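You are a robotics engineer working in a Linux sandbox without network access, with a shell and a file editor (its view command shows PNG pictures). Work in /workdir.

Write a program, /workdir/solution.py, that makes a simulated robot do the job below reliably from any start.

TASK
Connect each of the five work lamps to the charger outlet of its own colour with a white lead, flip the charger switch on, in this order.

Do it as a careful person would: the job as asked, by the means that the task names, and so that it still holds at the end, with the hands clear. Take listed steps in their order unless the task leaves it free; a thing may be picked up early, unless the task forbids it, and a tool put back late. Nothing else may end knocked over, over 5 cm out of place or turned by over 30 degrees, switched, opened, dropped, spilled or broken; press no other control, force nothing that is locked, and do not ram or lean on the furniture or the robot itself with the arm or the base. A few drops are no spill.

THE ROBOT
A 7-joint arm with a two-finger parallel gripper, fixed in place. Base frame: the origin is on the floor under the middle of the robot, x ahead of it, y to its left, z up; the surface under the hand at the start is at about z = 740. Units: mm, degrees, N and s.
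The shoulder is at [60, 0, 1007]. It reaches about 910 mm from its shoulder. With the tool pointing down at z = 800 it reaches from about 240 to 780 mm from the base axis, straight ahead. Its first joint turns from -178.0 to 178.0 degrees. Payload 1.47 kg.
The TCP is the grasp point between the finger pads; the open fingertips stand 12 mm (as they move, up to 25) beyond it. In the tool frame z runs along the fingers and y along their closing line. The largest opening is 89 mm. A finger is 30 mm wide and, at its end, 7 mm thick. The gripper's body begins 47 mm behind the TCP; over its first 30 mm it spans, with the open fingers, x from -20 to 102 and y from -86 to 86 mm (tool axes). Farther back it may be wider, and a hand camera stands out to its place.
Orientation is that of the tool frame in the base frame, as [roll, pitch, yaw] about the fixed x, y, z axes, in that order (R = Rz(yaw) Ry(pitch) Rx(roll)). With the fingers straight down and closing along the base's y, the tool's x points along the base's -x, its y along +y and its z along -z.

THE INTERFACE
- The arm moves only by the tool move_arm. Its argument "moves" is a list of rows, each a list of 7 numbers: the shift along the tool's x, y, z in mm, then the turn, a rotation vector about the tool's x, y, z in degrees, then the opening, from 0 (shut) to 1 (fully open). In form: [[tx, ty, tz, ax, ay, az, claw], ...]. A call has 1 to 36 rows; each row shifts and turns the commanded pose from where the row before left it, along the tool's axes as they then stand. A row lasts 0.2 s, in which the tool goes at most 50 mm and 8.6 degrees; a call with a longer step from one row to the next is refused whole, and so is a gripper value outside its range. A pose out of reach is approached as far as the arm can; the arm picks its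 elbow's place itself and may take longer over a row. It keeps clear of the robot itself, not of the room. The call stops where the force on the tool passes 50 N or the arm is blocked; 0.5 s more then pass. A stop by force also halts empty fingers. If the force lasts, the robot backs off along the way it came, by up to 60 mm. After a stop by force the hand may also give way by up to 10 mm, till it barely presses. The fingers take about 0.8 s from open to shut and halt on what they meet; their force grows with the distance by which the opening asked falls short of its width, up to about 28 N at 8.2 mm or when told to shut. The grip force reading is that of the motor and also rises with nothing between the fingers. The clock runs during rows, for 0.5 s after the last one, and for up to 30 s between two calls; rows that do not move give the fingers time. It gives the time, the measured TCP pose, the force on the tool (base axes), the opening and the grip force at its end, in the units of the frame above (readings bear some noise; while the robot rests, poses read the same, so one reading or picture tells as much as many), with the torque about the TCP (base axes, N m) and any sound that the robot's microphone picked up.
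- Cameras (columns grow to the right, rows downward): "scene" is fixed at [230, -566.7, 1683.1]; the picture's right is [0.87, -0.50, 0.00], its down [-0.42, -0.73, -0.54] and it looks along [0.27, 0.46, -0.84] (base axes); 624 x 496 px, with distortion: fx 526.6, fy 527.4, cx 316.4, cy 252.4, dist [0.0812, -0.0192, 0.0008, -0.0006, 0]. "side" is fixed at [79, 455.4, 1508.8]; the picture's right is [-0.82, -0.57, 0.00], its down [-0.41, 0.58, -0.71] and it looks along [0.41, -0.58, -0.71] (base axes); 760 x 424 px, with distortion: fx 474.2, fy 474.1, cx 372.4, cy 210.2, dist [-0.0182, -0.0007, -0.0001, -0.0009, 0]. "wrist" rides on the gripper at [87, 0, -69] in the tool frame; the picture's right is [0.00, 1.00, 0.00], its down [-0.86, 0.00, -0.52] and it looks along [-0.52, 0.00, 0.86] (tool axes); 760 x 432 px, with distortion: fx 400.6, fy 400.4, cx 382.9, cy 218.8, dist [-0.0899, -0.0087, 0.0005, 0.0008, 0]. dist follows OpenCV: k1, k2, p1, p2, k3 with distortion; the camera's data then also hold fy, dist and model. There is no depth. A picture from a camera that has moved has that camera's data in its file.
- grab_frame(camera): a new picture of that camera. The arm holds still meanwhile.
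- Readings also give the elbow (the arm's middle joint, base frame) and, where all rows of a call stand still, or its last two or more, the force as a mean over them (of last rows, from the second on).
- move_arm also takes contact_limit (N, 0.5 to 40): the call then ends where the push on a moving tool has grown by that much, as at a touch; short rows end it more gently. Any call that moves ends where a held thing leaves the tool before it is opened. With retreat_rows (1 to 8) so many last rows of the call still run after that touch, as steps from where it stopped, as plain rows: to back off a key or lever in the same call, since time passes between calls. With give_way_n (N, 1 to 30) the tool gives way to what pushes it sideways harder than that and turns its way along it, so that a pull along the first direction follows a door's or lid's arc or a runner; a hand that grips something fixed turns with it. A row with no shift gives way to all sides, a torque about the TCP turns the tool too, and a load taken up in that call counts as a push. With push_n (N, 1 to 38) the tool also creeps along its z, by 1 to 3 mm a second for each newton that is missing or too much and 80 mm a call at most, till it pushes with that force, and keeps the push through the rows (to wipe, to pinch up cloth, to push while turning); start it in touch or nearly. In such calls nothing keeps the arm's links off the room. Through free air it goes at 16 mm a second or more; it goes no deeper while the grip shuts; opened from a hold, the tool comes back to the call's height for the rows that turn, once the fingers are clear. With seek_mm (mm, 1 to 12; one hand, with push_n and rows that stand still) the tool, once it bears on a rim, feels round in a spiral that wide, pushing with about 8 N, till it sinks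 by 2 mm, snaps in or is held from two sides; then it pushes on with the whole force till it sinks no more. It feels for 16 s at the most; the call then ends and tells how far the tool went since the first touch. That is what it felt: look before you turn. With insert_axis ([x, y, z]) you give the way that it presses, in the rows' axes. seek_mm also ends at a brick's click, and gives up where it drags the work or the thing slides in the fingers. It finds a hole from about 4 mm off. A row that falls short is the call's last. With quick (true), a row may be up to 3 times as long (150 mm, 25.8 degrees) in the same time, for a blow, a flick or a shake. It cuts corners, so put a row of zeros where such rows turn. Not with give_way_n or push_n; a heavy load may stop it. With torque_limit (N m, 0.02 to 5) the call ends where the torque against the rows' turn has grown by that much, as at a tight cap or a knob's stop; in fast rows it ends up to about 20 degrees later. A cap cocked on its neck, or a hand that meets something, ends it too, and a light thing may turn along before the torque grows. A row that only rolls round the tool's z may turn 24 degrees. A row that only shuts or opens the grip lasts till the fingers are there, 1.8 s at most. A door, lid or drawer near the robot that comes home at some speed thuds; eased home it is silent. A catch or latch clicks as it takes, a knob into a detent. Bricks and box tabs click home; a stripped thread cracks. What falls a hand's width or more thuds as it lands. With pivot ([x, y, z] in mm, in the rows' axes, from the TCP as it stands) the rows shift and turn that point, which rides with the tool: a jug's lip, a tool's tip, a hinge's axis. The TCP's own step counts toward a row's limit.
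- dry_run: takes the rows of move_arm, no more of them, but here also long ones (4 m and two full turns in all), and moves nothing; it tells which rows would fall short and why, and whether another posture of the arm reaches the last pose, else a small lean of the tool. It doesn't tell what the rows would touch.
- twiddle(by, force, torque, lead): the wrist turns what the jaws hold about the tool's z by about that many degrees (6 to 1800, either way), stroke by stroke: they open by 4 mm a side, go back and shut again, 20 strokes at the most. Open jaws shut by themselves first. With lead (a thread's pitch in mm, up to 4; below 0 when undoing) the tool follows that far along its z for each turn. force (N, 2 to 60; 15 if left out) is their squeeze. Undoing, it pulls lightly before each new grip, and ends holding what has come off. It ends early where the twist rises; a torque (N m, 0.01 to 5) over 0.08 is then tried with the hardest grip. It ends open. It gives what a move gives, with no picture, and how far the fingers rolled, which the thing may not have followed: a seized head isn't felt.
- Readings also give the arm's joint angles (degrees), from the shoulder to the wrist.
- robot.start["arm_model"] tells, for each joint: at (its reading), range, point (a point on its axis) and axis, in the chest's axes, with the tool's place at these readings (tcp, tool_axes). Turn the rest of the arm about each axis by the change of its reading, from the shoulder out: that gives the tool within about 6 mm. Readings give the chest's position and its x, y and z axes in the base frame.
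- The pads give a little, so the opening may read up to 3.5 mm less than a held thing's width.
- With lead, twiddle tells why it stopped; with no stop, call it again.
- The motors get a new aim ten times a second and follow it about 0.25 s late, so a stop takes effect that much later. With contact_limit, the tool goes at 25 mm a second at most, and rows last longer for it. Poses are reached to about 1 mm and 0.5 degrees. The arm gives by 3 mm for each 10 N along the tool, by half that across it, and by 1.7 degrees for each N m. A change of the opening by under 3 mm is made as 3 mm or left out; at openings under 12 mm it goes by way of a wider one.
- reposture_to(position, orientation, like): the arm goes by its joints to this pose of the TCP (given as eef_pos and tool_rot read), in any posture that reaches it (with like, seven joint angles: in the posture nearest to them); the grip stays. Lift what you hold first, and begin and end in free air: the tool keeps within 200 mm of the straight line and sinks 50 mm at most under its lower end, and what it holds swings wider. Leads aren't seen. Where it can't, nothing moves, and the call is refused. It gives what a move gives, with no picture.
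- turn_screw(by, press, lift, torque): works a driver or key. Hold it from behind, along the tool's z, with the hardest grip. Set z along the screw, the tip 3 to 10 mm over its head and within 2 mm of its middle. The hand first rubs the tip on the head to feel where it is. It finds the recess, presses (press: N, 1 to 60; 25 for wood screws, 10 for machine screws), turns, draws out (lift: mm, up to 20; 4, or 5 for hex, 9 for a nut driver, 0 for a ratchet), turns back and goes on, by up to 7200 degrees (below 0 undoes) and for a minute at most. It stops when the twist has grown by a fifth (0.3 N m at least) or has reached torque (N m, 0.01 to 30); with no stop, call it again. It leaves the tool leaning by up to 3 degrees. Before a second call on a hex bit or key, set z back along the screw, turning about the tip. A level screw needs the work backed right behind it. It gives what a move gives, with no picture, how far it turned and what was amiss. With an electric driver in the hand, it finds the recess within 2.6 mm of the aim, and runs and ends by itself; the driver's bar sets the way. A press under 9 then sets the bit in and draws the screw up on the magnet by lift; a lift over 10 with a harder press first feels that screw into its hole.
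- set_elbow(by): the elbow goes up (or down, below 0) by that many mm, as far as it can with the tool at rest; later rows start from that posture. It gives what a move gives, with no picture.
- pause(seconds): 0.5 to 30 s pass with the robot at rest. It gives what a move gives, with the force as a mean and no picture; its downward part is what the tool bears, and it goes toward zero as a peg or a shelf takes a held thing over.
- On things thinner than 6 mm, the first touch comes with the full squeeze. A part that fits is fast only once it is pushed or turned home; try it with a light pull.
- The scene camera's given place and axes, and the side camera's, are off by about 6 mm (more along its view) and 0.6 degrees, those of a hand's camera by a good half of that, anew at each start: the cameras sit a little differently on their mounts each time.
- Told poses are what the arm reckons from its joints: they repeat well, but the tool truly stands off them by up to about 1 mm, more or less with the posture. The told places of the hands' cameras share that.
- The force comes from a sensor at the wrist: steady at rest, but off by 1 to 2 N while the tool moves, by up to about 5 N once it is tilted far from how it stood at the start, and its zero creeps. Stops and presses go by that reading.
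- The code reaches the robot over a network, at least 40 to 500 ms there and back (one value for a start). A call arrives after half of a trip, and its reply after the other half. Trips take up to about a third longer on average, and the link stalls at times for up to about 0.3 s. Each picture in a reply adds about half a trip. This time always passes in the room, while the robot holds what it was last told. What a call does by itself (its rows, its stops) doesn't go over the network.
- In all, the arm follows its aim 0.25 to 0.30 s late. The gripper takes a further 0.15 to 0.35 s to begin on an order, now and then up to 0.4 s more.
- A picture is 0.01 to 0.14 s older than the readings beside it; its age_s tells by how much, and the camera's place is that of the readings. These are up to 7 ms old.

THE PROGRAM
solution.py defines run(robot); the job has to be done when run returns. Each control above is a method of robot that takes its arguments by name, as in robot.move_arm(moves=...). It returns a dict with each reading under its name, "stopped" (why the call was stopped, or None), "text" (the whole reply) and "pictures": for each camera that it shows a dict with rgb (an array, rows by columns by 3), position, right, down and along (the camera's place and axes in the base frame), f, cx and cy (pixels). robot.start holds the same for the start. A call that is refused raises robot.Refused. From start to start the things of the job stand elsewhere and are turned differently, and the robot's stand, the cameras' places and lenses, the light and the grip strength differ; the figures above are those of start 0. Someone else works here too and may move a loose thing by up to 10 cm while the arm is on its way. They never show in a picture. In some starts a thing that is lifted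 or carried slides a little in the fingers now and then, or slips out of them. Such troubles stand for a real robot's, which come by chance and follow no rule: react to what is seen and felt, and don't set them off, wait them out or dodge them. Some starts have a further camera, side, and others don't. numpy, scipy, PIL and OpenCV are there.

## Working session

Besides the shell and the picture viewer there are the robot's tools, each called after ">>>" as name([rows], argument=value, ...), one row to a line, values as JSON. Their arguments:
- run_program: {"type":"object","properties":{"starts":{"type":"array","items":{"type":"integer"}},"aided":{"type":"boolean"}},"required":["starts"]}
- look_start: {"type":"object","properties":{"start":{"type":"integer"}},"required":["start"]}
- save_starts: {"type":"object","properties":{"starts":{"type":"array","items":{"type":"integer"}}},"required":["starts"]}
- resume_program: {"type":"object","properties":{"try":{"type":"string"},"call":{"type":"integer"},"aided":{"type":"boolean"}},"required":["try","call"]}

Start 0 reads:
t: 0.0
eef_pos: [457.9, 96.9, 1147.2]
tool_rot: [-180.0, 0.0, -180.0]
force: [0.0, 0.0, 0.0]
ft_torque: [0.0, 0.0, 0.0]
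width: 88.8
gripper_force: 0.1
joint angles: [89.5, -26.5, -56.2, 98.2, -21.9, 96.8, -146.4]
elbow: [103.1, -105.1, 1282.0]
chest position: [-0.1, -0.2, 1007.2]
chest axes: [[1.0, 0.0004, 0.0], [-0.0004, 1.0, 0.0], [0.0, 0.0, 1.0]]
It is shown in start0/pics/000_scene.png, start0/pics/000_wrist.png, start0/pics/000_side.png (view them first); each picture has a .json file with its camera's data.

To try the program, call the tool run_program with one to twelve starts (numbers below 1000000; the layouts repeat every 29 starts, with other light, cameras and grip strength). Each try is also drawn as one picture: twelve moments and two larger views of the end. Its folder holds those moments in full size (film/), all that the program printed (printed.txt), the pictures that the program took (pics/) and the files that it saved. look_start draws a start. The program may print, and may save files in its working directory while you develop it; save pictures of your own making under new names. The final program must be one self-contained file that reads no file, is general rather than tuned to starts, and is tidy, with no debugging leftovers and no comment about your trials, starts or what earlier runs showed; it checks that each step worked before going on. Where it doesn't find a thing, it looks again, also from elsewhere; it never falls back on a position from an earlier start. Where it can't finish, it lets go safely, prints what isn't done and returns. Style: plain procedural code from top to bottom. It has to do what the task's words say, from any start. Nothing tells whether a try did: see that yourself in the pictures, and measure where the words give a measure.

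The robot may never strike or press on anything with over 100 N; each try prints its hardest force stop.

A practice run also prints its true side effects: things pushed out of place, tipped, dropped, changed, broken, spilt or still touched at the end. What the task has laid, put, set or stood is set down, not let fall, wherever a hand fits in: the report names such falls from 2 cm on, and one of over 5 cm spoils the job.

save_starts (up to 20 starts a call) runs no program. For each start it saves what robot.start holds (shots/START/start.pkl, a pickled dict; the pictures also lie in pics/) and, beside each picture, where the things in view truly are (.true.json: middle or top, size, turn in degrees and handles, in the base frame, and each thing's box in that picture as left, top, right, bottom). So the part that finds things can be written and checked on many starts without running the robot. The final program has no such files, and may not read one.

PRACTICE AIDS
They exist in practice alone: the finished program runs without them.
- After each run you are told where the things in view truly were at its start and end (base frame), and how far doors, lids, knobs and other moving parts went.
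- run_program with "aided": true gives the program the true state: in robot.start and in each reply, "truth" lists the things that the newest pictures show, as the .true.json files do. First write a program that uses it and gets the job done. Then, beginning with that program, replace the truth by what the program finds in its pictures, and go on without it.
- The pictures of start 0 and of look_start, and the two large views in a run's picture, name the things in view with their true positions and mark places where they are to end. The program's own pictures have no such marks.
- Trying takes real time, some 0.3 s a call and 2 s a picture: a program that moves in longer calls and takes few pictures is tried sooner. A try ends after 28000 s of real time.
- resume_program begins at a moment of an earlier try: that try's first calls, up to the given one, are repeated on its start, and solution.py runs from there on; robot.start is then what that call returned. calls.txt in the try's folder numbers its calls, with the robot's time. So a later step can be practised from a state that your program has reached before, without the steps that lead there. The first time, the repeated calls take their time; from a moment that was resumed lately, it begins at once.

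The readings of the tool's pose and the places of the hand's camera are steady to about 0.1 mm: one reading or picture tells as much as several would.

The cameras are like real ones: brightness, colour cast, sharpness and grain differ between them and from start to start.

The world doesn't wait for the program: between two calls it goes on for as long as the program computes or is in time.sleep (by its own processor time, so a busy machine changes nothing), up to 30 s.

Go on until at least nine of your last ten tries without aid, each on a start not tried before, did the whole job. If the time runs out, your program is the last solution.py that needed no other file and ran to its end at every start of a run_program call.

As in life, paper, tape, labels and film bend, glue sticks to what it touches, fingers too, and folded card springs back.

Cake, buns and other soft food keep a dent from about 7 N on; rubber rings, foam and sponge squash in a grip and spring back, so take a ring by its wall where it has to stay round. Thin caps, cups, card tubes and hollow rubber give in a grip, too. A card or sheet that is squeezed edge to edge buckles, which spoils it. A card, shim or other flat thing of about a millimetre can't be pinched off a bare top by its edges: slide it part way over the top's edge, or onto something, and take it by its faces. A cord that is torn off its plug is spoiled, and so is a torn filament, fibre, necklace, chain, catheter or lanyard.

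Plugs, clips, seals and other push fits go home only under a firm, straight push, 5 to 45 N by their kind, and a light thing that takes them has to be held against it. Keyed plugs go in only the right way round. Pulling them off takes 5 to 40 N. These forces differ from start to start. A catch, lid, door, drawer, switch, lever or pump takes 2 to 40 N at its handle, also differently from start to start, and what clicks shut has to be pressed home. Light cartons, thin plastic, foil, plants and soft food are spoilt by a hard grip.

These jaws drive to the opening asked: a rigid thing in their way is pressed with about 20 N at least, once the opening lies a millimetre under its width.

```bash
cd /workdir; ls -laR . | head -50; cat start0/pics/*.json; nproc; python3 -V; pip list 2>/dev/null
```

```text
.:
total 16
drwxr-xr-x  4 agent agent 4096 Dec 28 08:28 .
drwxr-xr-x 22 root  root  4096 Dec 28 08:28 ..
drwxr-xr-x  2 agent agent 4096 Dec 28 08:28 pics
drwxr-xr-x  3 agent agent 4096 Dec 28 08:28 start0

./pics:
total 8
drwxr-xr-x 2 agent agent 4096 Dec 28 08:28 .
drwxr-xr-x 4 agent agent 4096 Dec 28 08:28 ..

./start0:
total 12
drwxr-xr-x 3 agent agent 4096 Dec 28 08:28 .
drwxr-xr-x 4 agent agent 4096 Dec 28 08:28 ..
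drwxr-xr-x 2 agent agent 4096 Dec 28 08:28 pics

./start0/pics:
total 1372
drwxr-xr-x 2 agent agent   4096 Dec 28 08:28 .
drwxr-xr-x 3 agent agent   4096 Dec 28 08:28 ..
-rw-r--r-- 1 agent agent    276 Jan  1  1970 000_scene.json
-rw-r--r-- 1 agent agent 488717 Jan  1  1970 000_scene.png
-rw-r--r-- 1 agent agent    276 Jan  1  1970 000_side.json
-rw-r--r-- 1 agent agent 462436 Jan  1  1970 000_side.png
-rw-r--r-- 1 agent agent    271 Jan  1  1970 000_wrist.json
-rw-r--r-- 1 agent agent 428241 Jan  1  1970 000_wrist.png
{"position": [230.0, -566.7, 1683.1], "right": [0.8676, -0.4972, 0.0], "down": [-0.4199, -0.7328, -0.5354], "along": [0.2662, 0.4645, -0.8446], "f": 526.6, "cx": 316.4, "cy": 252.4, "fy": 527.4, "dist": [0.0812, -0.0192, 0.0008, -0.0006, 0], "model": "radial", "age_s": 0.127}{"position": [79.0, 455.4, 1508.8], "right": [-0.8196, -0.5729, 0.0], "down": [-0.4052, 0.5796, -0.707], "along": [0.4051, -0.5795, -0.7072], "f": 474.2, "cx": 372.4, "cy": 210.2, "fy": 474.1, "dist": [-0.0182, -0.0007, -0.0001, -0.0009, 0], "model": "radial", "age_s": 0.091}{"position": [372.1, 97.4, 1217.0], "right": [-0.0012, 1.0, -0.0001], "down": [0.8569, 0.001, 0.5155], "along": [0.5155, 0.0005, -0.8569], "f": 400.6, "cx": 382.9, "cy": 218.8, "fy": 400.4, "dist": [-0.0899, -0.0087, 0.0005, 0.0008, 0], "model": "radial", "age_s": 0.101}2
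Python 3.13.15
```

View /workdir/start0/pics/000_scene.png

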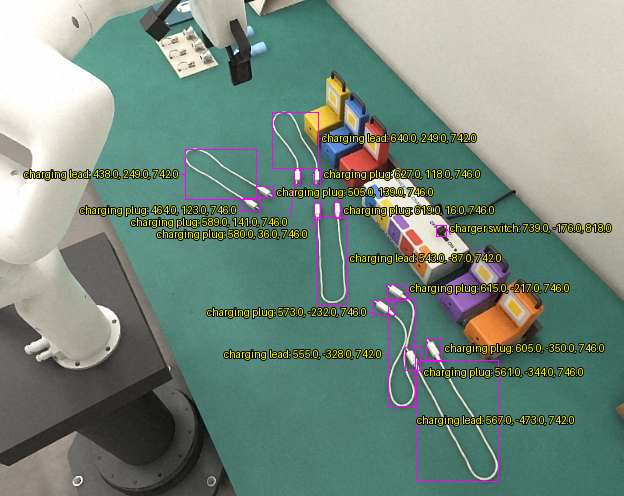

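View /workdir/start0/pics/000_wrist.png

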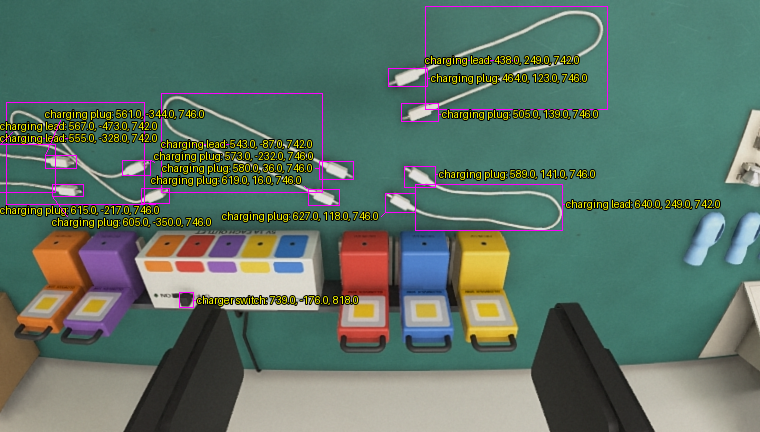

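View /workdir/start0/pics/000_side.png

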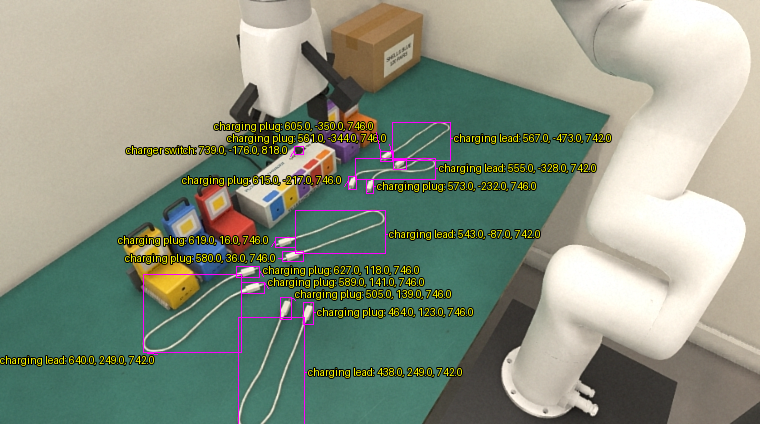

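>>> save_starts(starts=[0,1,2,3,4,5,6,7,8,9,10,11,12,13,14,15,16,17,18,19])

```text
shots/0: start.pkl, pics/000_scene.true.json, pics/000_wrist.true.json, pics/000_side.true.json
shots/1: start.pkl, pics/000_scene.true.json, pics/000_wrist.true.json, pics/000_side.true.json
shots/2: start.pkl, pics/000_scene.true.json, pics/000_wrist.true.json, pics/000_side.true.json
shots/3: start.pkl, pics/000_scene.true.json, pics/000_wrist.true.json, pics/000_side.true.json
shots/4: start.pkl, pics/000_scene.true.json, pics/000_wrist.true.json, pics/000_side.true.json
shots/5: start.pkl, pics/000_scene.true.json, pics/000_wrist.true.json, pics/000_side.true.json
shots/6: start.pkl, pics/000_scene.true.json, pics/000_wrist.true.json, pics/000_side.true.json
shots/7: start.pkl, pics/000_scene.true.json, pics/000_wrist.true.json, pics/000_side.true.json
shots/8: start.pkl, pics/000_scene.true.json, pics/000_wrist.true.json, pics/000_side.true.json
shots/9: start.pkl, pics/000_scene.true.json, pics/000_wrist.true.json, pics/000_side.true.json
shots/10: start.pkl, pics/000_scene.true.json, pics/000_wrist.true.json, pics/000_side.true.json
shots/11: start.pkl, pics/000_scene.true.json, pics/000_wrist.true.json, pics/000_side.true.json
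shots/12: start.pkl, pics/000_scene.true.json, pics/000_wrist.true.json, pics/000_side.true.json
shots/13: start.pkl, pics/000_scene.true.json, pics/000_wrist.true.json, pics/000_side.true.json
shots/14: start.pkl, pics/000_scene.true.json, pics/000_wrist.true.json, pics/000_side.true.json
shots/15: start.pkl, pics/000_scene.true.json, pics/000_wrist.true.json, pics/000_side.true.json
shots/16: start.pkl, pics/000_scene.true.json, pics/000_wrist.true.json, pics/000_side.true.json
shots/17: start.pkl, pics/000_scene.true.json, pics/000_wrist.true.json, pics/000_side.true.json
shots/18: start.pkl, pics/000_scene.true.json, pics/000_wrist.true.json, pics/000_side.true.json
shots/19: start.pkl, pics/000_scene.true.json, pics/000_wrist.true.json, pics/000_side.true.json
```

```bash
cd /workdir; ls -R shots/0 shots/1; python3 -c "
import pickle,json
s=pickle.load(open('shots/0/start.pkl','rb'))
for k,v in s.items():
    if k=='pictures':
        for c,p in v.items(): print(c,{a:(b if a!='rgb' else b.shape) for a,b in p.items()})
    else: print(k,v)
"; cat shots/0/pics/000_wrist.true.json; python3 -c "
import cv2,scipy,numpy,PIL;print(cv2.__version__,scipy.__version__,numpy.__version__,PIL.__version__)
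import matplotlib"
```

```text
shots/0:
pics
start.pkl

shots/0/pics:
000_scene.json
000_scene.png
000_scene.true.json
000_side.json
000_side.png
000_side.true.json
000_wrist.json
000_wrist.png
000_wrist.true.json

shots/1:
pics
start.pkl

shots/1/pics:
000_scene.json
000_scene.png
000_scene.true.json
000_side.json
000_side.png
000_side.true.json
000_wrist.json
000_wrist.png
000_wrist.true.json
stopped None
text t: 0.0
eef_pos: [457.9, 96.9, 1147.2]
tool_rot: [-180.0, 0.0, -180.0]
force: [0.0, 0.0, 0.0]
ft_torque: [0.0, 0.0, 0.0]
width: 88.8
gripper_force: 0.1
joint angles: [89.5, -26.5, -56.2, 98.2, -21.9, 96.8, -146.4]
elbow: [103.1, -105.1, 1282.0]
chest position: [-0.1, -0.2, 1007.2]
chest axes: [[1.0, 0.0004, 0.0], [-0.0004, 1.0, 0.0], [0.0, 0.0, 1.0]]
t 0.0
eef_pos [457.9, 96.9, 1147.2]
tool_rot [-180.0, 0.0, -180.0]
force [0.0, 0.0, 0.0]
ft_torque [0.0, 0.0, 0.0]
width 88.8
gripper_force 0.1
joint angles [89.5, -26.5, -56.2, 98.2, -21.9, 96.8, -146.4]
elbow [103.1, -105.1, 1282.0]
chest position [-0.1, -0.2, 1007.2]
chest axes [[1.0, 0.0004, 0.0], [-0.0004, 1.0, 0.0], [0.0, 0.0, 1.0]]
scene {'position': array([ 230. , -566.7, 1683.1]), 'right': array([ 0.8676, -0.4972,  0.    ]), 'down': array([-0.4199, -0.7328, -0.5354]), 'along': array([ 0.2662,  0.4645, -0.8446]), 'f': 526.6, 'cx': 316.4, 'cy': 252.4, 'fy': 527.4, 'dist': array([ 0.0812, -0.0192,  0.0008, -0.0006,  0.    ]), 'model': 'radial', 'age_s': 0.127, 'rgb': (496, 624, 3)}
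wrist {'position': array([ 372.1,   97.4, 1217. ]), 'right': array([-1.2e-03,  1.0e+00, -1.0e-04]), 'down': array([0.8569, 0.001 , 0.5155]), 'along': array([ 5.155e-01,  5.000e-04, -8.569e-01]), 'f': 400.6, 'cx': 382.9, 'cy': 218.8, 'fy': 400.4, 'dist': array([-0.0899, -0.0087,  0.0005,  0.0008,  0.    ]), 'model': 'radial', 'age_s': 0.101, 'rgb': (432, 760, 3)}
side {'position': array([  79. ,  455.4, 1508.8]), 'right': array([-0.8196, -0.5729,  0.    ]), 'down': array([-0.4052,  0.5796, -0.707 ]), 'along': array([ 0.4051, -0.5795, -0.7072]), 'f': 474.2, 'cx': 372.4, 'cy': 210.2, 'fy': 474.1, 'dist': array([-0.0182, -0.0007, -0.0001, -0.0009,  0.    ]), 'model': 'radial', 'age_s': 0.091, 'rgb': (424, 760, 3)}
arm_model {'at': [89.54, -26.52, -56.17, 98.23, -21.93, 96.8, -146.37], 'range': [[-175.0, 175.0], [-116.0, 118.0], [-175.0, 175.0], [-3.0, 181.0], [-175.0, 175.0], [-95.0, 178.0], [-175.0, 175.0]], 'point': [[60.0, 0.0, 0.0], [60.0, 0.0, 0.0], [58.9, -130.8, 262.2], [102.8, -105.0, 275.2], [394.8, 54.7, 387.0], [394.8, 54.7, 387.0], [458.1, 96.8, 290.0]], 'axis': [[0.0, 0.0, 1.0], [-1.0, 0.0081, 0.0], [-0.0036, -0.4465, 0.8948], [-0.5508, 0.7477, 0.3709], [0.8266, 0.5503, 0.118], [-0.5542, 0.8324, 0.0], [-0.0004, -0.0002, -1.0]], 'slides': [False, False, False, False, False, False, False], 'tcp': [458.0, 96.7, 140.2], 'tool_axes': [[-1.0, -0.0004, 0.0004], [-0.0004, 1.0, -0.0002], [-0.0004, -0.0002, -1.0]]}
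{"time_s": 0.0, "things": [{"name": "charging lead", "centre": [438.0, 249.0, 742.0], "corners": [[394.0, 329.0, 742.0], [456.0, 142.0, 746.0], [497.0, 158.0, 746.0], [420.0, 339.0, 742.0]], "top_z": 746.0, "box": [425, 6, 607, 109]}, {"name": "charging plug", "centre": [464.0, 123.0, 746.0], "size": [12.0, 12.0, 46.0], "yaw": -84.0, "tilt": 90, "foot_top_z": [740.0, 752.0], "box": [388, 68, 427, 86]}, {"name": "charging plug", "centre": [505.0, 139.0, 746.0], "size": [12.0, 12.0, 46.0], "yaw": -56.0, "tilt": 90, "foot_top_z": [740.0, 752.0], "box": [401, 103, 438, 121]}, {"name": "charging lead", "centre": [640.0, 249.0, 742.0], "corners": [[600.0, 159.0, 746.0], [637.0, 136.0, 746.0], [667.0, 337.0, 742.0], [634.0, 336.0, 742.0]], "top_z": 746.0, "box": [415, 184, 562, 230]}, {"name": "charging plug", "centre": [589.0, 141.0, 746.0], "size": [12.0, 12.0, 46.0], "yaw": 12.0, "tilt": 90, "foot_top_z": [740.0, 752.0], "box": [404, 166, 435, 187]}, {"name": "charging plug", "centre": [627.0, 118.0, 746.0], "size": [12.0, 12.0, 46.0], "yaw": 74.0, "tilt": 90, "foot_top_z": [740.0, 752.0], "box": [385, 193, 415, 212]}, {"name": "charging lead", "centre": [543.0, -87.0, 742.0], "corners": [[486.0, -162.0, 742.0], [516.0, -174.0, 742.0], [610.0, -3.0, 746.0], [571.0, 17.0, 746.0]], "top_z": 746.0, "box": [161, 93, 322, 192]}, {"name": "charging plug", "centre": [580.0, 36.0, 746.0], "size": [12.0, 12.0, 46.0], "yaw": -108.0, "tilt": 90, "foot_top_z": [740.0, 752.0], "box": [319, 161, 353, 179]}, {"name": "charging plug", "centre": [619.0, 16.0, 746.0], "size": [12.0, 12.0, 46.0], "yaw": -127.0, "tilt": 90, "foot_top_z": [740.0, 752.0], "box": [308, 189, 339, 205]}, {"name": "charging lead", "centre": [555.0, -328.0, 742.0], "corners": [[488.0, -392.0, 742.0], [509.0, -407.0, 742.0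], [626.0, -248.0, 744.0], [622.0, -236.0, 746.0]], "top_z": 746.0, "box": [6, 102, 144, 204]}, {"name": "charging plug", "centre": [573.0, -232.0, 746.0], "size": [12.0, 12.0, 46.0], "yaw": -163.0, "tilt": 90, "foot_top_z": [740.0, 752.0], "box": [122, 160, 150, 175]}, {"name": "charging plug", "centre": [615.0, -217.0, 746.0], "size": [12.0, 12.0, 46.0], "yaw": 57.0, "tilt": 90, "foot_top_z": [740.0, 752.0], "box": [141, 188, 169, 203]}, {"name": "charging lead", "centre": [567.0, -473.0, 742.0], "corners": [[539.0, -562.0, 742.0], [571.0, -564.0, 742.0], [602.0, -371.0, 746.0], [559.0, -365.0, 746.0]], "top_z": 746.0, "box": [-31, 144, 55, 192]}, {"name": "charging plug", "centre": [561.0, -344.0, 746.0], "size": [12.0, 12.0, 46.0], "yaw": -172.0, "tilt": 90, "foot_top_z": [740.0, 752.0], "box": [45, 155, 76, 168]}, {"name": "charging plug", "centre": [605.0, -350.0, 746.0], "size": [12.0, 12.0, 46.0], "yaw": -107.0, "tilt": 90, "foot_top_z": [740.0, 752.0], "box": [52, 184, 83, 196]}, {"name": "charger switch", "centre": [739.0, -176.0, 818.0], "handles": [[739.0, -176.0, 820.0]], "moves": "slides", "axis": [0.0, -1.0, 0.0], "now": 0.0, "shut_open": [0.0, 14.0], "box": [179, 292, 193, 307]}]}4.12.0 1.16.1 2.3.5 12.3.0Traceback (most recent call last):
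  File "<string>", line 3, in <module>
    import matplotlib
ModuleNotFoundError: No module named 'matplotlib'
```

```bash
cd /workdir; mkdir -p view; python3 -c "
import cv2,numpy as np,os
for cam in ['scene','wrist']:
  for g in range(2):
    ims=[]
    for s in range(g*10,g*10+10):
        im=cv2.imread(f'shots/{s}/pics/000_{cam}.png')
        cv2.putText(im,str(s),(10,30),0,1,(0,0,255),2)
        ims.append(im)
    h=max(i.shape[0] for i in ims);w=max(i.shape[1] for i in ims)
    print([i.shape for i in ims])
    ims=[cv2.copyMakeBorder(i,0,h-i.shape[0],0,w-i.shape[1],0) for i in ims]+[np.zeros((h,w,3),np.uint8)]*2
    cv2.imwrite(f'view/{cam}{g}.jpg',np.vstack([np.hstack(ims[r*3:r*3+3]) for r in range(4)]))
"
```

```text
[(496, 624, 3), (496, 624, 3), (496, 624, 3), (496, 624, 3), (496, 624, 3), (496, 624, 3), (496, 624, 3), (496, 624, 3), (496, 624, 3), (496, 624, 3)]
[(496, 624, 3), (496, 624, 3), (496, 624, 3), (496, 624, 3), (496, 624, 3), (496, 624, 3), (496, 624, 3), (496, 624, 3), (496, 624, 3), (496, 624, 3)]
[(432, 760, 3), (432, 760, 3), (432, 760, 3), (432, 760, 3), (432, 760, 3), (432, 760, 3), (432, 760, 3), (432, 760, 3), (432, 760, 3), (432, 760, 3)]
[(432, 760, 3), (432, 760, 3), (432, 760, 3), (432, 760, 3), (432, 760, 3), (432, 760, 3), (432, 760, 3), (432, 760, 3), (432, 760, 3), (432, 760, 3)]
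```

View /workdir/view/scene0.jpg

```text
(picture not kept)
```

View /workdir/view/wrist0.jpg

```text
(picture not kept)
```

View /workdir/view/scene1.jpg

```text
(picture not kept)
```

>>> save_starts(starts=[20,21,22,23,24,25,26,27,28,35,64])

```text
shots/20: start.pkl, pics/000_scene.true.json, pics/000_wrist.true.json, pics/000_side.true.json
shots/21: start.pkl, pics/000_scene.true.json, pics/000_wrist.true.json, pics/000_side.true.json
shots/22: start.pkl, pics/000_scene.true.json, pics/000_wrist.true.json, pics/000_side.true.json
shots/23: start.pkl, pics/000_scene.true.json, pics/000_wrist.true.json, pics/000_side.true.json
shots/24: start.pkl, pics/000_scene.true.json, pics/000_wrist.true.json, pics/000_side.true.json
shots/25: start.pkl, pics/000_scene.true.json, pics/000_wrist.true.json, pics/000_side.true.json
shots/26: start.pkl, pics/000_scene.true.json, pics/000_wrist.true.json, pics/000_side.true.json
shots/27: start.pkl, pics/000_scene.true.json, pics/000_wrist.true.json, pics/000_side.true.json
shots/28: start.pkl, pics/000_scene.true.json, pics/000_wrist.true.json, pics/000_side.true.json
shots/35: start.pkl, pics/000_scene.true.json, pics/000_wrist.true.json, pics/000_side.true.json
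shots/64: start.pkl, pics/000_scene.true.json, pics/000_wrist.true.json, pics/000_side.true.json
```

```bash
cd /workdir; python3 -c "
import cv2,numpy as np,os
ims=[]
for s in [20,21,22,23,24,25,26,27,28,35,64]:
    im=cv2.imread(f'shots/{s}/pics/000_scene.png')
    cv2.putText(im,str(s),(10,30),0,1,(0,0,255),2)
    ims.append(im)
ims+=[np.zeros_like(im)]
cv2.imwrite(f'view/scene2.jpg',np.vstack([np.hstack(ims[r*3:r*3+3]) for r in range(4)]))
import json,pickle
for s in list(range(29))+[35,64]:
    st=pickle.load(open(f'shots/{s}/start.pkl','rb'))
    th={}
    for c in st['pictures']:
        for t in json.load(open(f'shots/{s}/pics/000_{c}.true.json'))['things']:
            th[(t['name'],tuple(t['centre']))]=t
    sw=[(t['centre'],t['axis']) for t in th.values() if 'switch' in t['name']]
    P=np.array([t['centre'] for t in th.values() if 'plug' in t['name']])
    print(s,list(st['pictures']),st['eef_pos'],st['tool_rot'],st['chest position'],sw,set(k[0] for k in th)-{'charging lead','charging plug','charger switch'},len(P),P.min(0),P.max(0))
"
```

```text
0 ['scene', 'wrist', 'side'] [457.9, 96.9, 1147.2] [-180.0, 0.0, -180.0] [-0.1, -0.2, 1007.2] [([739.0, -176.0, 818.0], [0.0, -1.0, 0.0])] set() 10 [ 464. -350.  746.] [627. 141. 746.]
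1 ['scene', 'wrist', 'side'] [446.1, -185.0, 1112.5] [180.0, 0.0, 179.9] [-0.0, -0.2, 1006.9] [([739.0, -176.0, 818.0], [0.0, -1.0, 0.0])] set() 10 [ 423. -309.  746.] [614.  96. 746.]
2 ['scene', 'wrist', 'side'] [351.7, -395.8, 1091.5] [180.0, 0.0, 180.0] [0.1, 0.1, 1007.0] [([739.0, -176.0, 818.0], [0.0, -1.0, 0.0])] set() 10 [ 424. -330.  746.] [627.  75. 746.]
3 ['scene', 'wrist', 'side'] [376.8, 6.4, 1072.3] [180.0, 0.0, -179.9] [0.1, 0.1, 1007.1] [([739.0, -126.0, 818.0], [0.0, -1.0, 0.0])] set() 10 [ 422. -337.  746.] [644.  63. 746.]
4 ['scene', 'wrist', 'side'] [346.7, -224.0, 1159.9] [-180.0, 0.0, 180.0] [-0.0, 0.1, 1007.0] [([739.0, -76.0, 818.0], [0.0, -1.0, 0.0])] set() 10 [ 433. -267.  746.] [638. 177. 746.]
5 ['scene', 'wrist', 'side'] [353.0, -263.6, 1096.1] [-180.0, 0.0, -180.0] [-0.0, -0.0, 1007.0] [([739.0, -126.0, 818.0], [0.0, -1.0, 0.0])] set() 10 [ 423. -206.  746.] [647. 189. 746.]
6 ['scene', 'wrist', 'side'] [403.8, -279.5, 1159.5] [-180.0, 0.0, 180.0] [-0.1, 0.0, 1007.1] [([739.0, -226.0, 818.0], [0.0, -1.0, 0.0])] set() 10 [ 402. -330.  746.] [647.   9. 746.]
7 ['scene', 'wrist', 'side'] [369.6, -333.2, 1099.3] [-179.9, 0.0, -179.7] [-0.0, 0.0, 1006.9] [([739.0, -126.0, 818.0], [0.0, -1.0, 0.0])] set() 10 [ 389. -260.  746.] [618. 194. 746.]
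8 ['scene', 'wrist', 'side'] [393.6, 207.0, 1095.0] [-179.9, 0.1, -179.9] [-0.1, 0.1, 1006.9] [([739.0, -226.0, 818.0], [0.0, -1.0, 0.0])] set() 10 [ 413. -444.  746.] [631.  23. 746.]
9 ['scene', 'wrist', 'side'] [378.0, -120.3, 1096.6] [-180.0, 0.0, -180.0] [-0.1, 0.1, 1007.0] [([739.0, -176.0, 818.0], [0.0, -1.0, 0.0])] set() 10 [ 368. -377.  746.] [614.  65. 746.]
10 ['scene', 'wrist', 'side'] [232.5, -309.1, 1137.3] [-180.0, 0.0, -179.9] [0.0, -0.1, 1007.0] [([739.0, -176.0, 818.0], [0.0, -1.0, 0.0])] set() 10 [ 377. -401.  746.] [630. 128. 746.]
11 ['scene', 'wrist', 'side'] [401.4, -229.7, 1075.3] [179.9, 0.0, -179.9] [0.1, -0.1, 1007.1] [([739.0, -126.0, 818.0], [0.0, -1.0, 0.0])] set() 10 [ 410. -271.  746.] [670. 216. 746.]
12 ['scene', 'wrist', 'side'] [432.7, 277.3, 1109.3] [180.0, 0.0, -180.0] [-0.0, -0.0, 1007.1] [([739.0, -176.0, 818.0], [0.0, -1.0, 0.0])] set() 10 [ 427. -378.  746.] [645. 130. 746.]
13 ['scene', 'wrist', 'side'] [199.6, -356.7, 1141.9] [-179.9, 0.1, -179.9] [-0.1, -0.1, 1007.0] [([739.0, -226.0, 818.0], [0.0, -1.0, 0.0])] set() 10 [ 360. -376.  746.] [635.   5. 747.]
14 ['scene', 'wrist', 'side'] [421.9, -167.0, 1137.8] [180.0, 0.0, 180.0] [0.1, -0.1, 1006.9] [([739.0, -176.0, 818.0], [0.0, -1.0, 0.0])] set() 10 [ 374. -318.  746.] [624. 108. 746.]
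15 ['scene', 'wrist', 'side'] [385.1, 71.3, 1087.1] [-179.9, 0.1, -179.9] [0.0, -0.1, 1007.1] [([789.0, -176.0, 818.0], [0.0, -1.0, 0.0])] set() 10 [ 447. -259.  746.] [660. 133. 746.]
16 ['scene', 'wrist', 'side'] [394.8, 33.7, 1116.6] [180.0, 0.0, -179.9] [-0.0, 0.1, 1007.1] [([739.0, -176.0, 818.0], [0.0, -1.0, 0.0])] set() 10 [ 421. -382.  746.] [643.  54. 746.]
17 ['scene', 'wrist', 'side'] [451.9, 44.3, 1078.7] [180.0, 0.0, -179.9] [0.0, 0.0, 1007.1] [([739.0, -226.0, 818.0], [0.0, -1.0, 0.0])] set() 10 [ 395. -335.  746.] [647.   3. 746.]
18 ['scene', 'wrist', 'side'] [213.5, -343.0, 1152.5] [180.0, 0.0, 180.0] [0.0, -0.0, 1007.0] [([739.0, -176.0, 818.0], [0.0, -1.0, 0.0])] set() 10 [ 392. -337.  746.] [647.  45. 746.]
19 ['scene', 'wrist', 'side'] [351.0, -301.1, 1113.0] [179.9, 0.0, -179.9] [0.1, 0.0, 1006.8] [([739.0, -176.0, 818.0], [0.0, -1.0, 0.0])] set() 10 [ 416. -345.  746.] [631.  89. 746.]
20 ['scene', 'wrist', 'side'] [302.0, -214.7, 1156.6] [-180.0, 0.0, 180.0] [0.1, 0.0, 1007.0] [([739.0, -176.0, 818.0], [0.0, -1.0, 0.0])] set() 10 [ 395. -288.  746.] [572.  83. 746.]
21 ['scene', 'wrist', 'side'] [389.2, -250.5, 1079.2] [179.9, 0.0, 179.9] [-0.0, -0.0, 1007.1] [([789.0, -76.0, 818.0], [0.0, -1.0, 0.0])] set() 10 [ 441. -263.  746.] [680. 156. 746.]
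22 ['scene', 'wrist', 'side'] [391.4, 12.3, 1077.7] [180.0, 0.0, -180.0] [0.0, 0.1, 1006.9] [([739.0, -176.0, 818.0], [0.0, -1.0, 0.0])] set() 10 [ 377. -374.  746.] [579. 118. 746.]
23 ['scene', 'wrist', 'side'] [281.1, -307.9, 1103.6] [180.0, 0.1, -180.0] [0.1, 0.1, 1007.0] [([789.0, -126.0, 818.0], [0.0, -1.0, 0.0])] set() 10 [ 400. -307.  746.] [685. 195. 746.]
24 ['scene', 'wrist', 'side'] [391.2, -21.4, 1078.7] [-180.0, 0.0, 179.9] [0.1, 0.1, 1007.0] [([739.0, -176.0, 818.0], [0.0, -1.0, 0.0])] set() 10 [ 415. -269.  746.] [607.  97. 746.]
25 ['scene', 'wrist', 'side'] [435.6, -259.4, 1134.3] [179.9, 0.0, -180.0] [0.0, 0.0, 1007.1] [([739.0, -176.0, 818.0], [0.0, -1.0, 0.0])] set() 10 [ 451. -285.  746.] [638. 147. 746.]
26 ['scene', 'wrist', 'side'] [453.2, 20.4, 1116.5] [-180.0, 0.0, 180.0] [0.1, 0.0, 1006.9] [([739.0, -176.0, 818.0], [0.0, -1.0, 0.0])] set() 10 [ 402. -294.  746.] [621.  77. 747.]
27 ['scene', 'wrist', 'side'] [426.5, 264.4, 1106.3] [-180.0, 0.0, -179.9] [0.1, -0.1, 1007.1] [([739.0, -176.0, 818.0], [0.0, -1.0, 0.0])] set() 10 [ 408. -299.  746.] [636.  12. 746.]
28 ['scene', 'wrist', 'side'] [461.0, -44.1, 1159.4] [179.8, 0.0, -180.0] [-0.2, 0.1, 1006.9] [([739.0, -176.0, 818.0], [0.0, -1.0, 0.0])] set() 10 [ 363. -255.  746.] [642. 131. 746.]
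35 ['scene', 'wrist', 'side'] [458.3, -271.2, 1094.3] [-180.0, 0.0, -179.9] [-0.1, 0.2, 1007.0] [([739.0, -226.0, 818.0], [0.0, -1.0, 0.0])] set() 10 [ 402. -330.  746.] [647.   9. 746.]
64 ['scene', 'wrist', 'side'] [314.1, -397.2, 1073.3] [-180.0, 0.0, 180.0] [-0.0, 0.0, 1007.1] [([739.0, -226.0, 818.0], [0.0, -1.0, 0.0])] set() 10 [ 402. -330.  746.] [647.   9. 746.]
```

View /workdir/view/scene2.jpg

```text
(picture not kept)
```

```bash
cd /workdir; mkdir -p dev; cat > dev/kin.py <<'E'
import numpy as np, pickle
from scipy.spatial.transform import Rotation as Rot
from scipy.optimize import least_squares
st=pickle.load(open('/workdir/shots/0/start.pkl','rb'))
M=st['arm_model']
def fk(q,M=M):
    R=np.eye(3);t=np.zeros(3);pts=[]
    for i in range(7):
        a=np.array(M['axis'][i]);a=a/np.linalg.norm(a);p=np.array(M['point'][i])
        pts.append(R@p+t+[0,0,1007])
        Ri=Rot.from_rotvec(a*np.radians(q[i]-M['at'][i])).as_matrix()
        t=t+R@(p-Ri@p);R=R@Ri
    return R@np.array(M['tcp'])+t+[0,0,1007],R@np.array(M['tool_axes']).T,np.array(pts)
if __name__=='__main__':
    np.set_printoptions(precision=1,suppress=True,linewidth=150)
    for s in range(0,29,2):
        s2=pickle.load(open(f'/workdir/shots/{s}/start.pkl','rb'))
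        p,R,pts=fk(s2['joint angles'])
        print(s,s2['joint angles'],p-s2['eef_pos'],s2['elbow'])
    print(fk([0]*7))
    rng=np.array(M['range'])
    # j7 range attainable with camera to the rear
    for x in (670,720):
      for y in (-350,-200,-100,0,100,300):
        T=np.array([x,y,775.]);Rt=np.diag([-1.,1,-1]);out=[]
        for j3 in (-60,-30,0,30,60):
            def f(v):
                q=[v[0],v[1],j3,*v[2:]];p,R,_=fk(q)
                return np.r_[p-T,Rot.from_matrix(R@Rt.T).as_rotvec()*300]
            r=least_squares(f,[np.degrees(np.arctan2(y,x-60))-j3*.6,40,100,0,60,-180])
            out.append((j3,np.round(r.x).astype(int).tolist(),round(r.cost)))
        print(x,y,out)
E
python3 dev/kin.py
```

```text
0 [89.5, -26.5, -56.2, 98.2, -21.9, 96.8, -146.4] [ 0.3 -0.5  0.1] [103.1, -105.1, 1282.0]
2 [-52.7, 2.8, -0.9, 93.2, 0.0, 83.9, 126.4] [ 0.3 -0.2  0.2] [100.0, -54.1, 1297.0]
4 [-35.5, -19.2, -1.9, 104.4, -0.6, 94.8, 142.6] [ 0.3 -0.1  0.1] [21.0, 26.0, 1301.0]
6 [-23.1, -4.3, -15.1, 89.8, -1.1, 94.3, 141.8] [-0.3 -0.5 -0. ] [81.0, -24.1, 1303.0]
8 [61.0, -18.3, -24.0, 112.7, -7.5, 84.1, -141.3] [-0.   0.3  0.2] [56.1, -51.0, 1300.0]
10 [-60.8, -22.2, -0.1, 110.8, 0.0, 91.4, 119.1] [-0.2 -0.7 -0.1] [29.9, 54.2, 1297.9]
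12 [36.2, -2.1, 0.4, 96.0, 0.0, 86.2, -143.4] [ 0.  -0.5 -0.5] [93.0, 24.9, 1301.9]
14 [-42.7, -14.4, 14.9, 103.3, 3.6, 90.7, 151.8] [-0.1 -0.3 -0.1] [52.0, 26.0, 1302.9]
16 [79.5, -46.9, -44.0, 115.2, -31.1, 100.7, -140.3] [ 0.  -0.4 -0.3] [61.9, -192.2, 1235.0]
18 [-65.5, -17.4, -0.3, 104.2, -0.1, 93.3, 114.3] [-0.  -0.1 -0.6] [43.9, 34.0, 1302.1]
20 [-35.3, -26.9, -4.3, 111.1, -2.0, 95.8, 140.7] [ 0.  -0.3 -0.2] [-12.9, 45.9, 1291.9]
22 [82.6, -56.8, -46.7, 122.0, -38.4, 101.4, -136.4] [ 0.1 -0.2 -0.1] [68.9, -228.0, 1198.0]
24 [81.1, -60.6, -46.9, 121.3, -41.1, 104.6, -139.0] [ 0.  -0.4  0.1] [61.0, -241.0, 1182.2]
26 [82.2, -36.9, -54.3, 106.6, -29.4, 96.1, -149.3] [ 0.1 -0.1  0.4] [81.9, -156.0, 1260.0]
28 [99.8, -54.3, -53.2, 93.2, -46.7, 116.8, -143.9] [0.  0.3 0. ] [139.0, -208.9, 1203.8]
(array([ -41. ,    0. , 1889.2]), array([[-1.,  0., -0.],
       [-0., -1., -0.],
       [-0., -0.,  1.]]), array([[  60. ,    0. , 1007. ],
       [  60. ,    0. , 1007. ],
       [  60. ,    0. , 1300. ],
       [ 112.6,   -0. , 1300. ],
       [  35.1,    0. , 1642.4],
       [  35.1,    0. , 1642.4],
       [ -41. ,   -0. , 1739.4]]))
670 -350 [(-60, [-7, 76, 49, 59, 78, -229], 0), (-30, [-16, 66, 51, 29, 69, -221], 0), (0, [-30, 62, 53, 0, 65, -210], 0), (30, [-44, 66, 51, -29, 69, -199], 0), (60, [-53, 76, 49, -59, 78, -191], 0)]
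670 -200 [(-60, [19, 65, 78, 57, 69, -226], 0), (-30, [3, 51, 81, 28, 56, -213], 0), (0, [-18, 46, 82, 0, 52, -198], 0), (30, [-40, 51, 81, -28, 56, -183], 0), (60, [-56, 65, 78, -57, 69, -171], 0)]
670 -100 [(-60, [32, 62, 86, 57, 66, -219], 0), (-30, [14, 46, 89, 27, 52, -205], 0), (0, [-9, 42, 90, 0, 49, -189], 0), (30, [-33, 46, 89, -27, 52, -173], 0), (60, [-51, 62, 86, -57, 66, -160], 0)]
670 0 [(-60, [43, 61, 89, 56, 65, -210], 0), (-30, [24, 45, 91, 27, 51, -196], 0), (0, [0, 40, 92, 0, 47, -180], 0), (30, [-24, 45, 91, -27, 51, -164], 0), (60, [-43, 61, 89, -56, 65, -150], 0)]
670 100 [(-60, [51, 62, 86, 57, 66, -200], 0), (-30, [33, 46, 89, 27, 52, -187], 0), (0, [9, 42, 90, 0, 49, -171], 0), (30, [-14, 46, 89, -27, 52, -155], 0), (60, [-32, 62, 86, -57, 66, -141], 0)]
670 300 [(-60, [56, 71, 62, 58, 74, -177], 0), (-30, [44, 59, 65, 29, 63, -167], 0), (0, [26, 55, 66, 0, 59, -154], 0), (30, [9, 59, 65, -29, 63, -141], 0), (60, [-4, 71, 62, -58, 74, -131], 0)]
720 -350 [(-60, [-19, 84, 21, 60, 83, -217], 166), (-30, [-22, 80, 22, 30, 78, -214], 155), (0, [-28, 79, 23, 0, 76, -208], 150), (30, [-33, 80, 22, -30, 78, -202], 155), (60, [-37, 84, 21, -60, 83, -199], 166)]
720 -200 [(-60, [10, 73, 57, 59, 76, -218], 0), (-30, [-1, 62, 60, 29, 65, -209], 0), (0, [-17, 58, 61, 0, 61, -197], 0), (30, [-33, 62, 60, -29, 65, -184], 0), (60, [-44, 73, 57, -59, 76, -175], 0)]
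720 -100 [(-60, [24, 69, 68, 58, 72, -213], 0), (-30, [10, 56, 70, 29, 60, -203], 0), (0, [-9, 52, 72, 0, 57, -189], 0), (30, [-27, 56, 70, -29, 60, -175], 0), (60, [-41, 69, 68, -58, 72, -164], 0)]
720 0 [(-60, [34, 68, 71, 58, 71, -206], 0), (-30, [20, 55, 74, 28, 59, -194], 0), (0, [0, 50, 75, 0, 55, -180], 0), (30, [-20, 55, 74, -28, 59, -166], 0), (60, [-34, 68, 71, -58, 71, -154], 0)]
720 100 [(-60, [41, 69, 68, 58, 72, -196], 0), (-30, [27, 56, 70, 29, 60, -185], 0), (0, [9, 52, 72, 0, 57, -171], 0), (30, [-10, 56, 70, -29, 60, -157], 0), (60, [-24, 69, 68, -58, 72, -147], 0)]
720 300 [(-60, [34, 84, 21, 60, 85, -165], 1), (-30, [30, 80, 22, 30, 80, -161], 0), (0, [24, 79, 23, 0, 79, -156], 0), (30, [19, 80, 22, -30, 80, -150], 0), (60, [15, 84, 21, -60, 85, -146], 1)]
```

```bash
cd /workdir; cat > dev/base.py <<'E'
import pickle
import numpy as np
import cv2
from scipy.spatial.transform import Rotation as Rot
np.set_printoptions(precision=1,suppress=True,linewidth=170)
S={}
def pose(r=None):
    r=r or S['last']
    return np.array(r['eef_pos'],float),Rot.from_euler('xyz',r['tool_rot'],degrees=True).as_matrix()
def ori(yaw,tilt=0):
    """tool x towards azimuth yaw; tilt>0 swings the fingers towards +tool x"""
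    return Rot.from_euler('z',yaw,degrees=True).as_matrix()@np.diag([1.,-1,-1])@Rot.from_euler('y',tilt,degrees=True).as_matrix()
def rows_to(p0,R0,p1,R1,claw,step=45,turn=8):
    rv=Rot.from_matrix(R0.T@R1).as_rotvec()
    n=max(1,int(np.ceil(max(np.linalg.norm(p1-p0)/step,np.degrees(np.linalg.norm(rv))/turn))))
    rows=[];R=R0
    for i in range(n):
        rows.append([*(R.T@((p1-p0)/n)),*np.degrees(rv/n),claw]);R=R@Rot.from_rotvec(rv/n).as_matrix()
    return [[float(v) for v in r] for r in rows]
def show(tag,r):
    print(tag,'t',r['t'],r['eef_pos'],r['tool_rot'],'F',r['force'],'T',r['ft_torque'],'w',r['width'],r['gripper_force'],'q',np.round(r['joint angles']).astype(int).tolist(),r['stopped'])
    extra=[l for l in r['text'].split('\n') if l.split(':')[0] not in ('t','eef_pos','tool_rot','force','ft_torque','width','gripper_force','joint angles','elbow','chest position','chest axes')]
    if extra: print('   ',extra)
def mv(rows,tag='mv',**k):
    for i in range(0,len(rows),36):
        r=S['robot'].move_arm(moves=rows[i:i+36],**k);S['last']=r;show(tag,r)
    return r
def goto(p,R=None,claw=None,step=45,turn=8,**k):
    p0,R0=pose()
    if claw is not None:S['claw']=claw
    return mv(rows_to(p0,R0,np.array(p,float),R0 if R is None else R,S['claw'],step,turn),'goto %s'%np.array(p,float),**k)
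def grip(c,n=1):
    S['claw']=c
    return mv([[0,0,0,0,0,0,c]]*n,'grip')
def snap(name,cam='wrist'):
    r=S['robot'].grab_frame(camera=cam)
    pickle.dump(r,open(name+'.pkl','wb'))
    cv2.imwrite(name+'.png',r['pictures'][cam]['rgb'][:,:,::-1])
    return r
def init(robot):
    S['robot']=robot;S['last']=robot.start;S['claw']=robot.start['width']/89
    S['claw']=min(1,S['claw'])
E
cat > dev/e1.py <<'E'
def run(robot):
    init(robot)
    r=goto([540,130,880],ori(180),1.0)
    print(r.keys(),r.get('pictures',{}).keys())
    r=snap('a1');print(r.keys(),r['text'])
    goto([620,130,830]);snap('a2')
    goto([620,60,830]);snap('a3')
    goto([620,-30,830]);snap('a4')
    goto([620,-110,830]);snap('a5')
    goto([620,-190,830]);snap('a6')
    goto([620,-300,830]);snap('a7')
    goto([620,-110,900]);snap('a8')
    goto([720,-176,900]);snap('a9')
    goto([500,130,900]);
    goto([510,130,800]);snap('b1')
    grip(0.13);snap('b2');snap('b2s','side');snap('b2c','scene')
    grip(0.0);snap('b3')
    goto([400,0,800])
    goto([400,0,740],contact_limit=3);snap('b4');snap('b4s','side')
    goto([400,0,800],claw=0.3)
    goto([400,0,740],contact_limit=3)
    goto([400,0,800],claw=0.15)
    goto([400,0,740],contact_limit=3)
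    goto([400,0,850])
E
cat dev/base.py dev/e1.py > solution.py
```

```text
(no output)
```

>>> run_program(starts=[0], aided=true)

```text
start 0: the program ran to its end; ended at 40 s after 36 calls; force stops 0; side effects: none; picture: runs/003_start0/film.png
truly, at the start (base frame, mm): charging lead middle [438.0, 249.0, 742.0]; charging plug middle [464.0, 123.0, 746.0], turned -84.0 degrees; charging plug middle [505.0, 139.0, 746.0], turned -56.0 degrees; charging lead middle [640.0, 249.0, 742.0]; charging plug middle [589.0, 141.0, 746.0], turned 12.0 degrees; charging plug middle [627.0, 118.0, 746.0], turned 74.0 degrees; charging lead middle [543.0, -87.0, 742.0]; charging plug middle [580.0, 36.0, 746.0], turned -108.0 degrees; charging plug middle [619.0, 16.0, 746.0], turned -127.0 degrees; charging lead middle [555.0, -328.0, 742.0]; charging plug middle [573.0, -232.0, 746.0], turned -163.0 degrees; charging plug middle [615.0, -217.0, 746.0], turned 57.0 degrees; charging lead middle [567.0, -473.0, 742.0]; charging plug middle [561.0, -344.0, 746.0], turned -172.0 degrees; charging plug middle [605.0, -350.0, 746.0], turned -107.0 degrees; charger switch middle [739.0, -176.0, 818.0], slid to 0.0 (shut 0.0, open 14.0)
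truly, at the end (base frame, mm): charging lead middle [438.0, 249.0, 742.0]; charging plug middle [464.0, 123.0, 746.0], turned -84.0 degrees; charging plug middle [505.0, 139.0, 746.0], turned -56.0 degrees; charging lead middle [640.0, 249.0, 742.0]; charging plug middle [589.0, 141.0, 746.0], turned 12.0 degrees; charging plug middle [627.0, 118.0, 746.0], turned 74.0 degrees; charging lead middle [543.0, -87.0, 742.0]; charging plug middle [580.0, 36.0, 746.0], turned -108.0 degrees; charging plug middle [619.0, 16.0, 746.0], turned -127.0 degrees; charging lead middle [555.0, -328.0, 742.0]; charging plug middle [573.0, -232.0, 746.0], turned -163.0 degrees; charging plug middle [615.0, -217.0, 746.0], turned 57.0 degrees; charging lead middle [567.0, -473.0, 742.0]; charging plug middle [561.0, -344.0, 746.0], turned -172.0 degrees; charging plug middle [605.0, -350.0, 746.0], turned -107.0 degrees; charger switch middle [739.0, -176.0, 818.0], slid to 0.0 (shut 0.0, open 14.0)
truly, parts that move: charger switch slides from 0 (shut) to 14 (open) mm: 0 at the start, 0 to 0 on the way, 0 at the end
"]
goto [400.   0. 800.] t 28.1 [399.1, 0.5, 800.2] [-180.0, 0.1, 180.0] F [-0.3, -0.4, 0.3] T [0.04, -0.03, 0.0] w 0.0 22.4 q [85, -75, -84, 148, -77, 80, -127] None
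    ["joints allow a turn about the tool's z of: [340.0, -50.0]"]
goto [400.   0. 740.] t 30.5 [401.0, -0.4, 764.2] [-179.9, 0.0, 180.0] F [-0.1, 0.1, 0.9] T [0.0, -0.01, 0.0] w 0.0 22.6 q [87, -74, -92, 148, -83, 76, -126] stopped in row 2: the force on the tool changed by as much as was asked; the commanded pose now lies on the row's line, as far along as the tool got
    ["joints allow a turn about the tool's z of: [350.0, -50.0]", "stopped in row 2: the force on the tool changed by as much as was asked; the commanded pose now lies on the row's line, as far along as the tool got"]
goto [400.   0. 800.] t 32.3 [399.7, 0.2, 799.8] [-179.9, 0.0, 179.9] F [-0.1, 0.2, 0.1] T [-0.03, -0.02, 0.0] w 26.6 0.1 q [85, -73, -84, 148, -76, 78, -128] None
    ["joints allow a turn about the tool's z of: [340.0, -50.0]"]
goto [400.   0. 740.] t 34.7 [399.5, 0.8, 764.9] [-179.9, 0.0, 180.0] F [-0.3, 0.2, 0.6] T [0.01, 0.0, 0.02] w 26.6 0.5 q [86, -74, -91, 148, -82, 76, -126] stopped in row 2: the force on the tool changed by as much as was asked; the commanded pose now lies on the row's line, as far along as the tool got
    ["joints allow a turn about the tool's z of: [350.0, -50.0]", "stopped in row 2: the force on the tool changed by as much as was asked; the commanded pose now lies on the row's line, as far along as the tool got"]
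goto [400.   0. 800.] t 36.0 [400.1, -0.6, 799.8] [-179.9, 0.0, 180.0] F [-0.1, -0.2, -0.1] T [0.02, -0.01, -0.01] w 12.9 0.1 q [85, -72, -85, 148, -76, 78, -128] None
    ["joints allow a turn about the tool's z of: [340.0, -50.0]"]
goto [400.   0. 740.] t 38.5 [400.5, 0.5, 765.4] [-180.0, 0.0, 180.0] F [-0.4, 0.2, 0.8] T [-0.01, -0.01, 0.01] w 12.9 0.0 q [87, -73, -91, 148, -82, 75, -126] stopped in row 2: the force on the tool changed by as much as was asked; the commanded pose now lies on the row's line, as far along as the tool got
    ["joints allow a turn about the tool's z of: [350.0, -50.0]", "stopped in row 2: the force on the tool changed by as much as was asked; the commanded pose now lies on the row's line, as far along as the tool got"]
goto [400.   0. 850.] t 39.5 [399.7, -1.3, 850.2] [-180.0, 0.1, 179.9] F [0.1, 0.0, 0.2] T [0.0, 0.01, 0.0] w 12.9 0.0 q [83, -72, -75, 146, -68, 83, -130] None
    ["joints allow a turn about the tool's z of: [340.0, -50.0]"]
```

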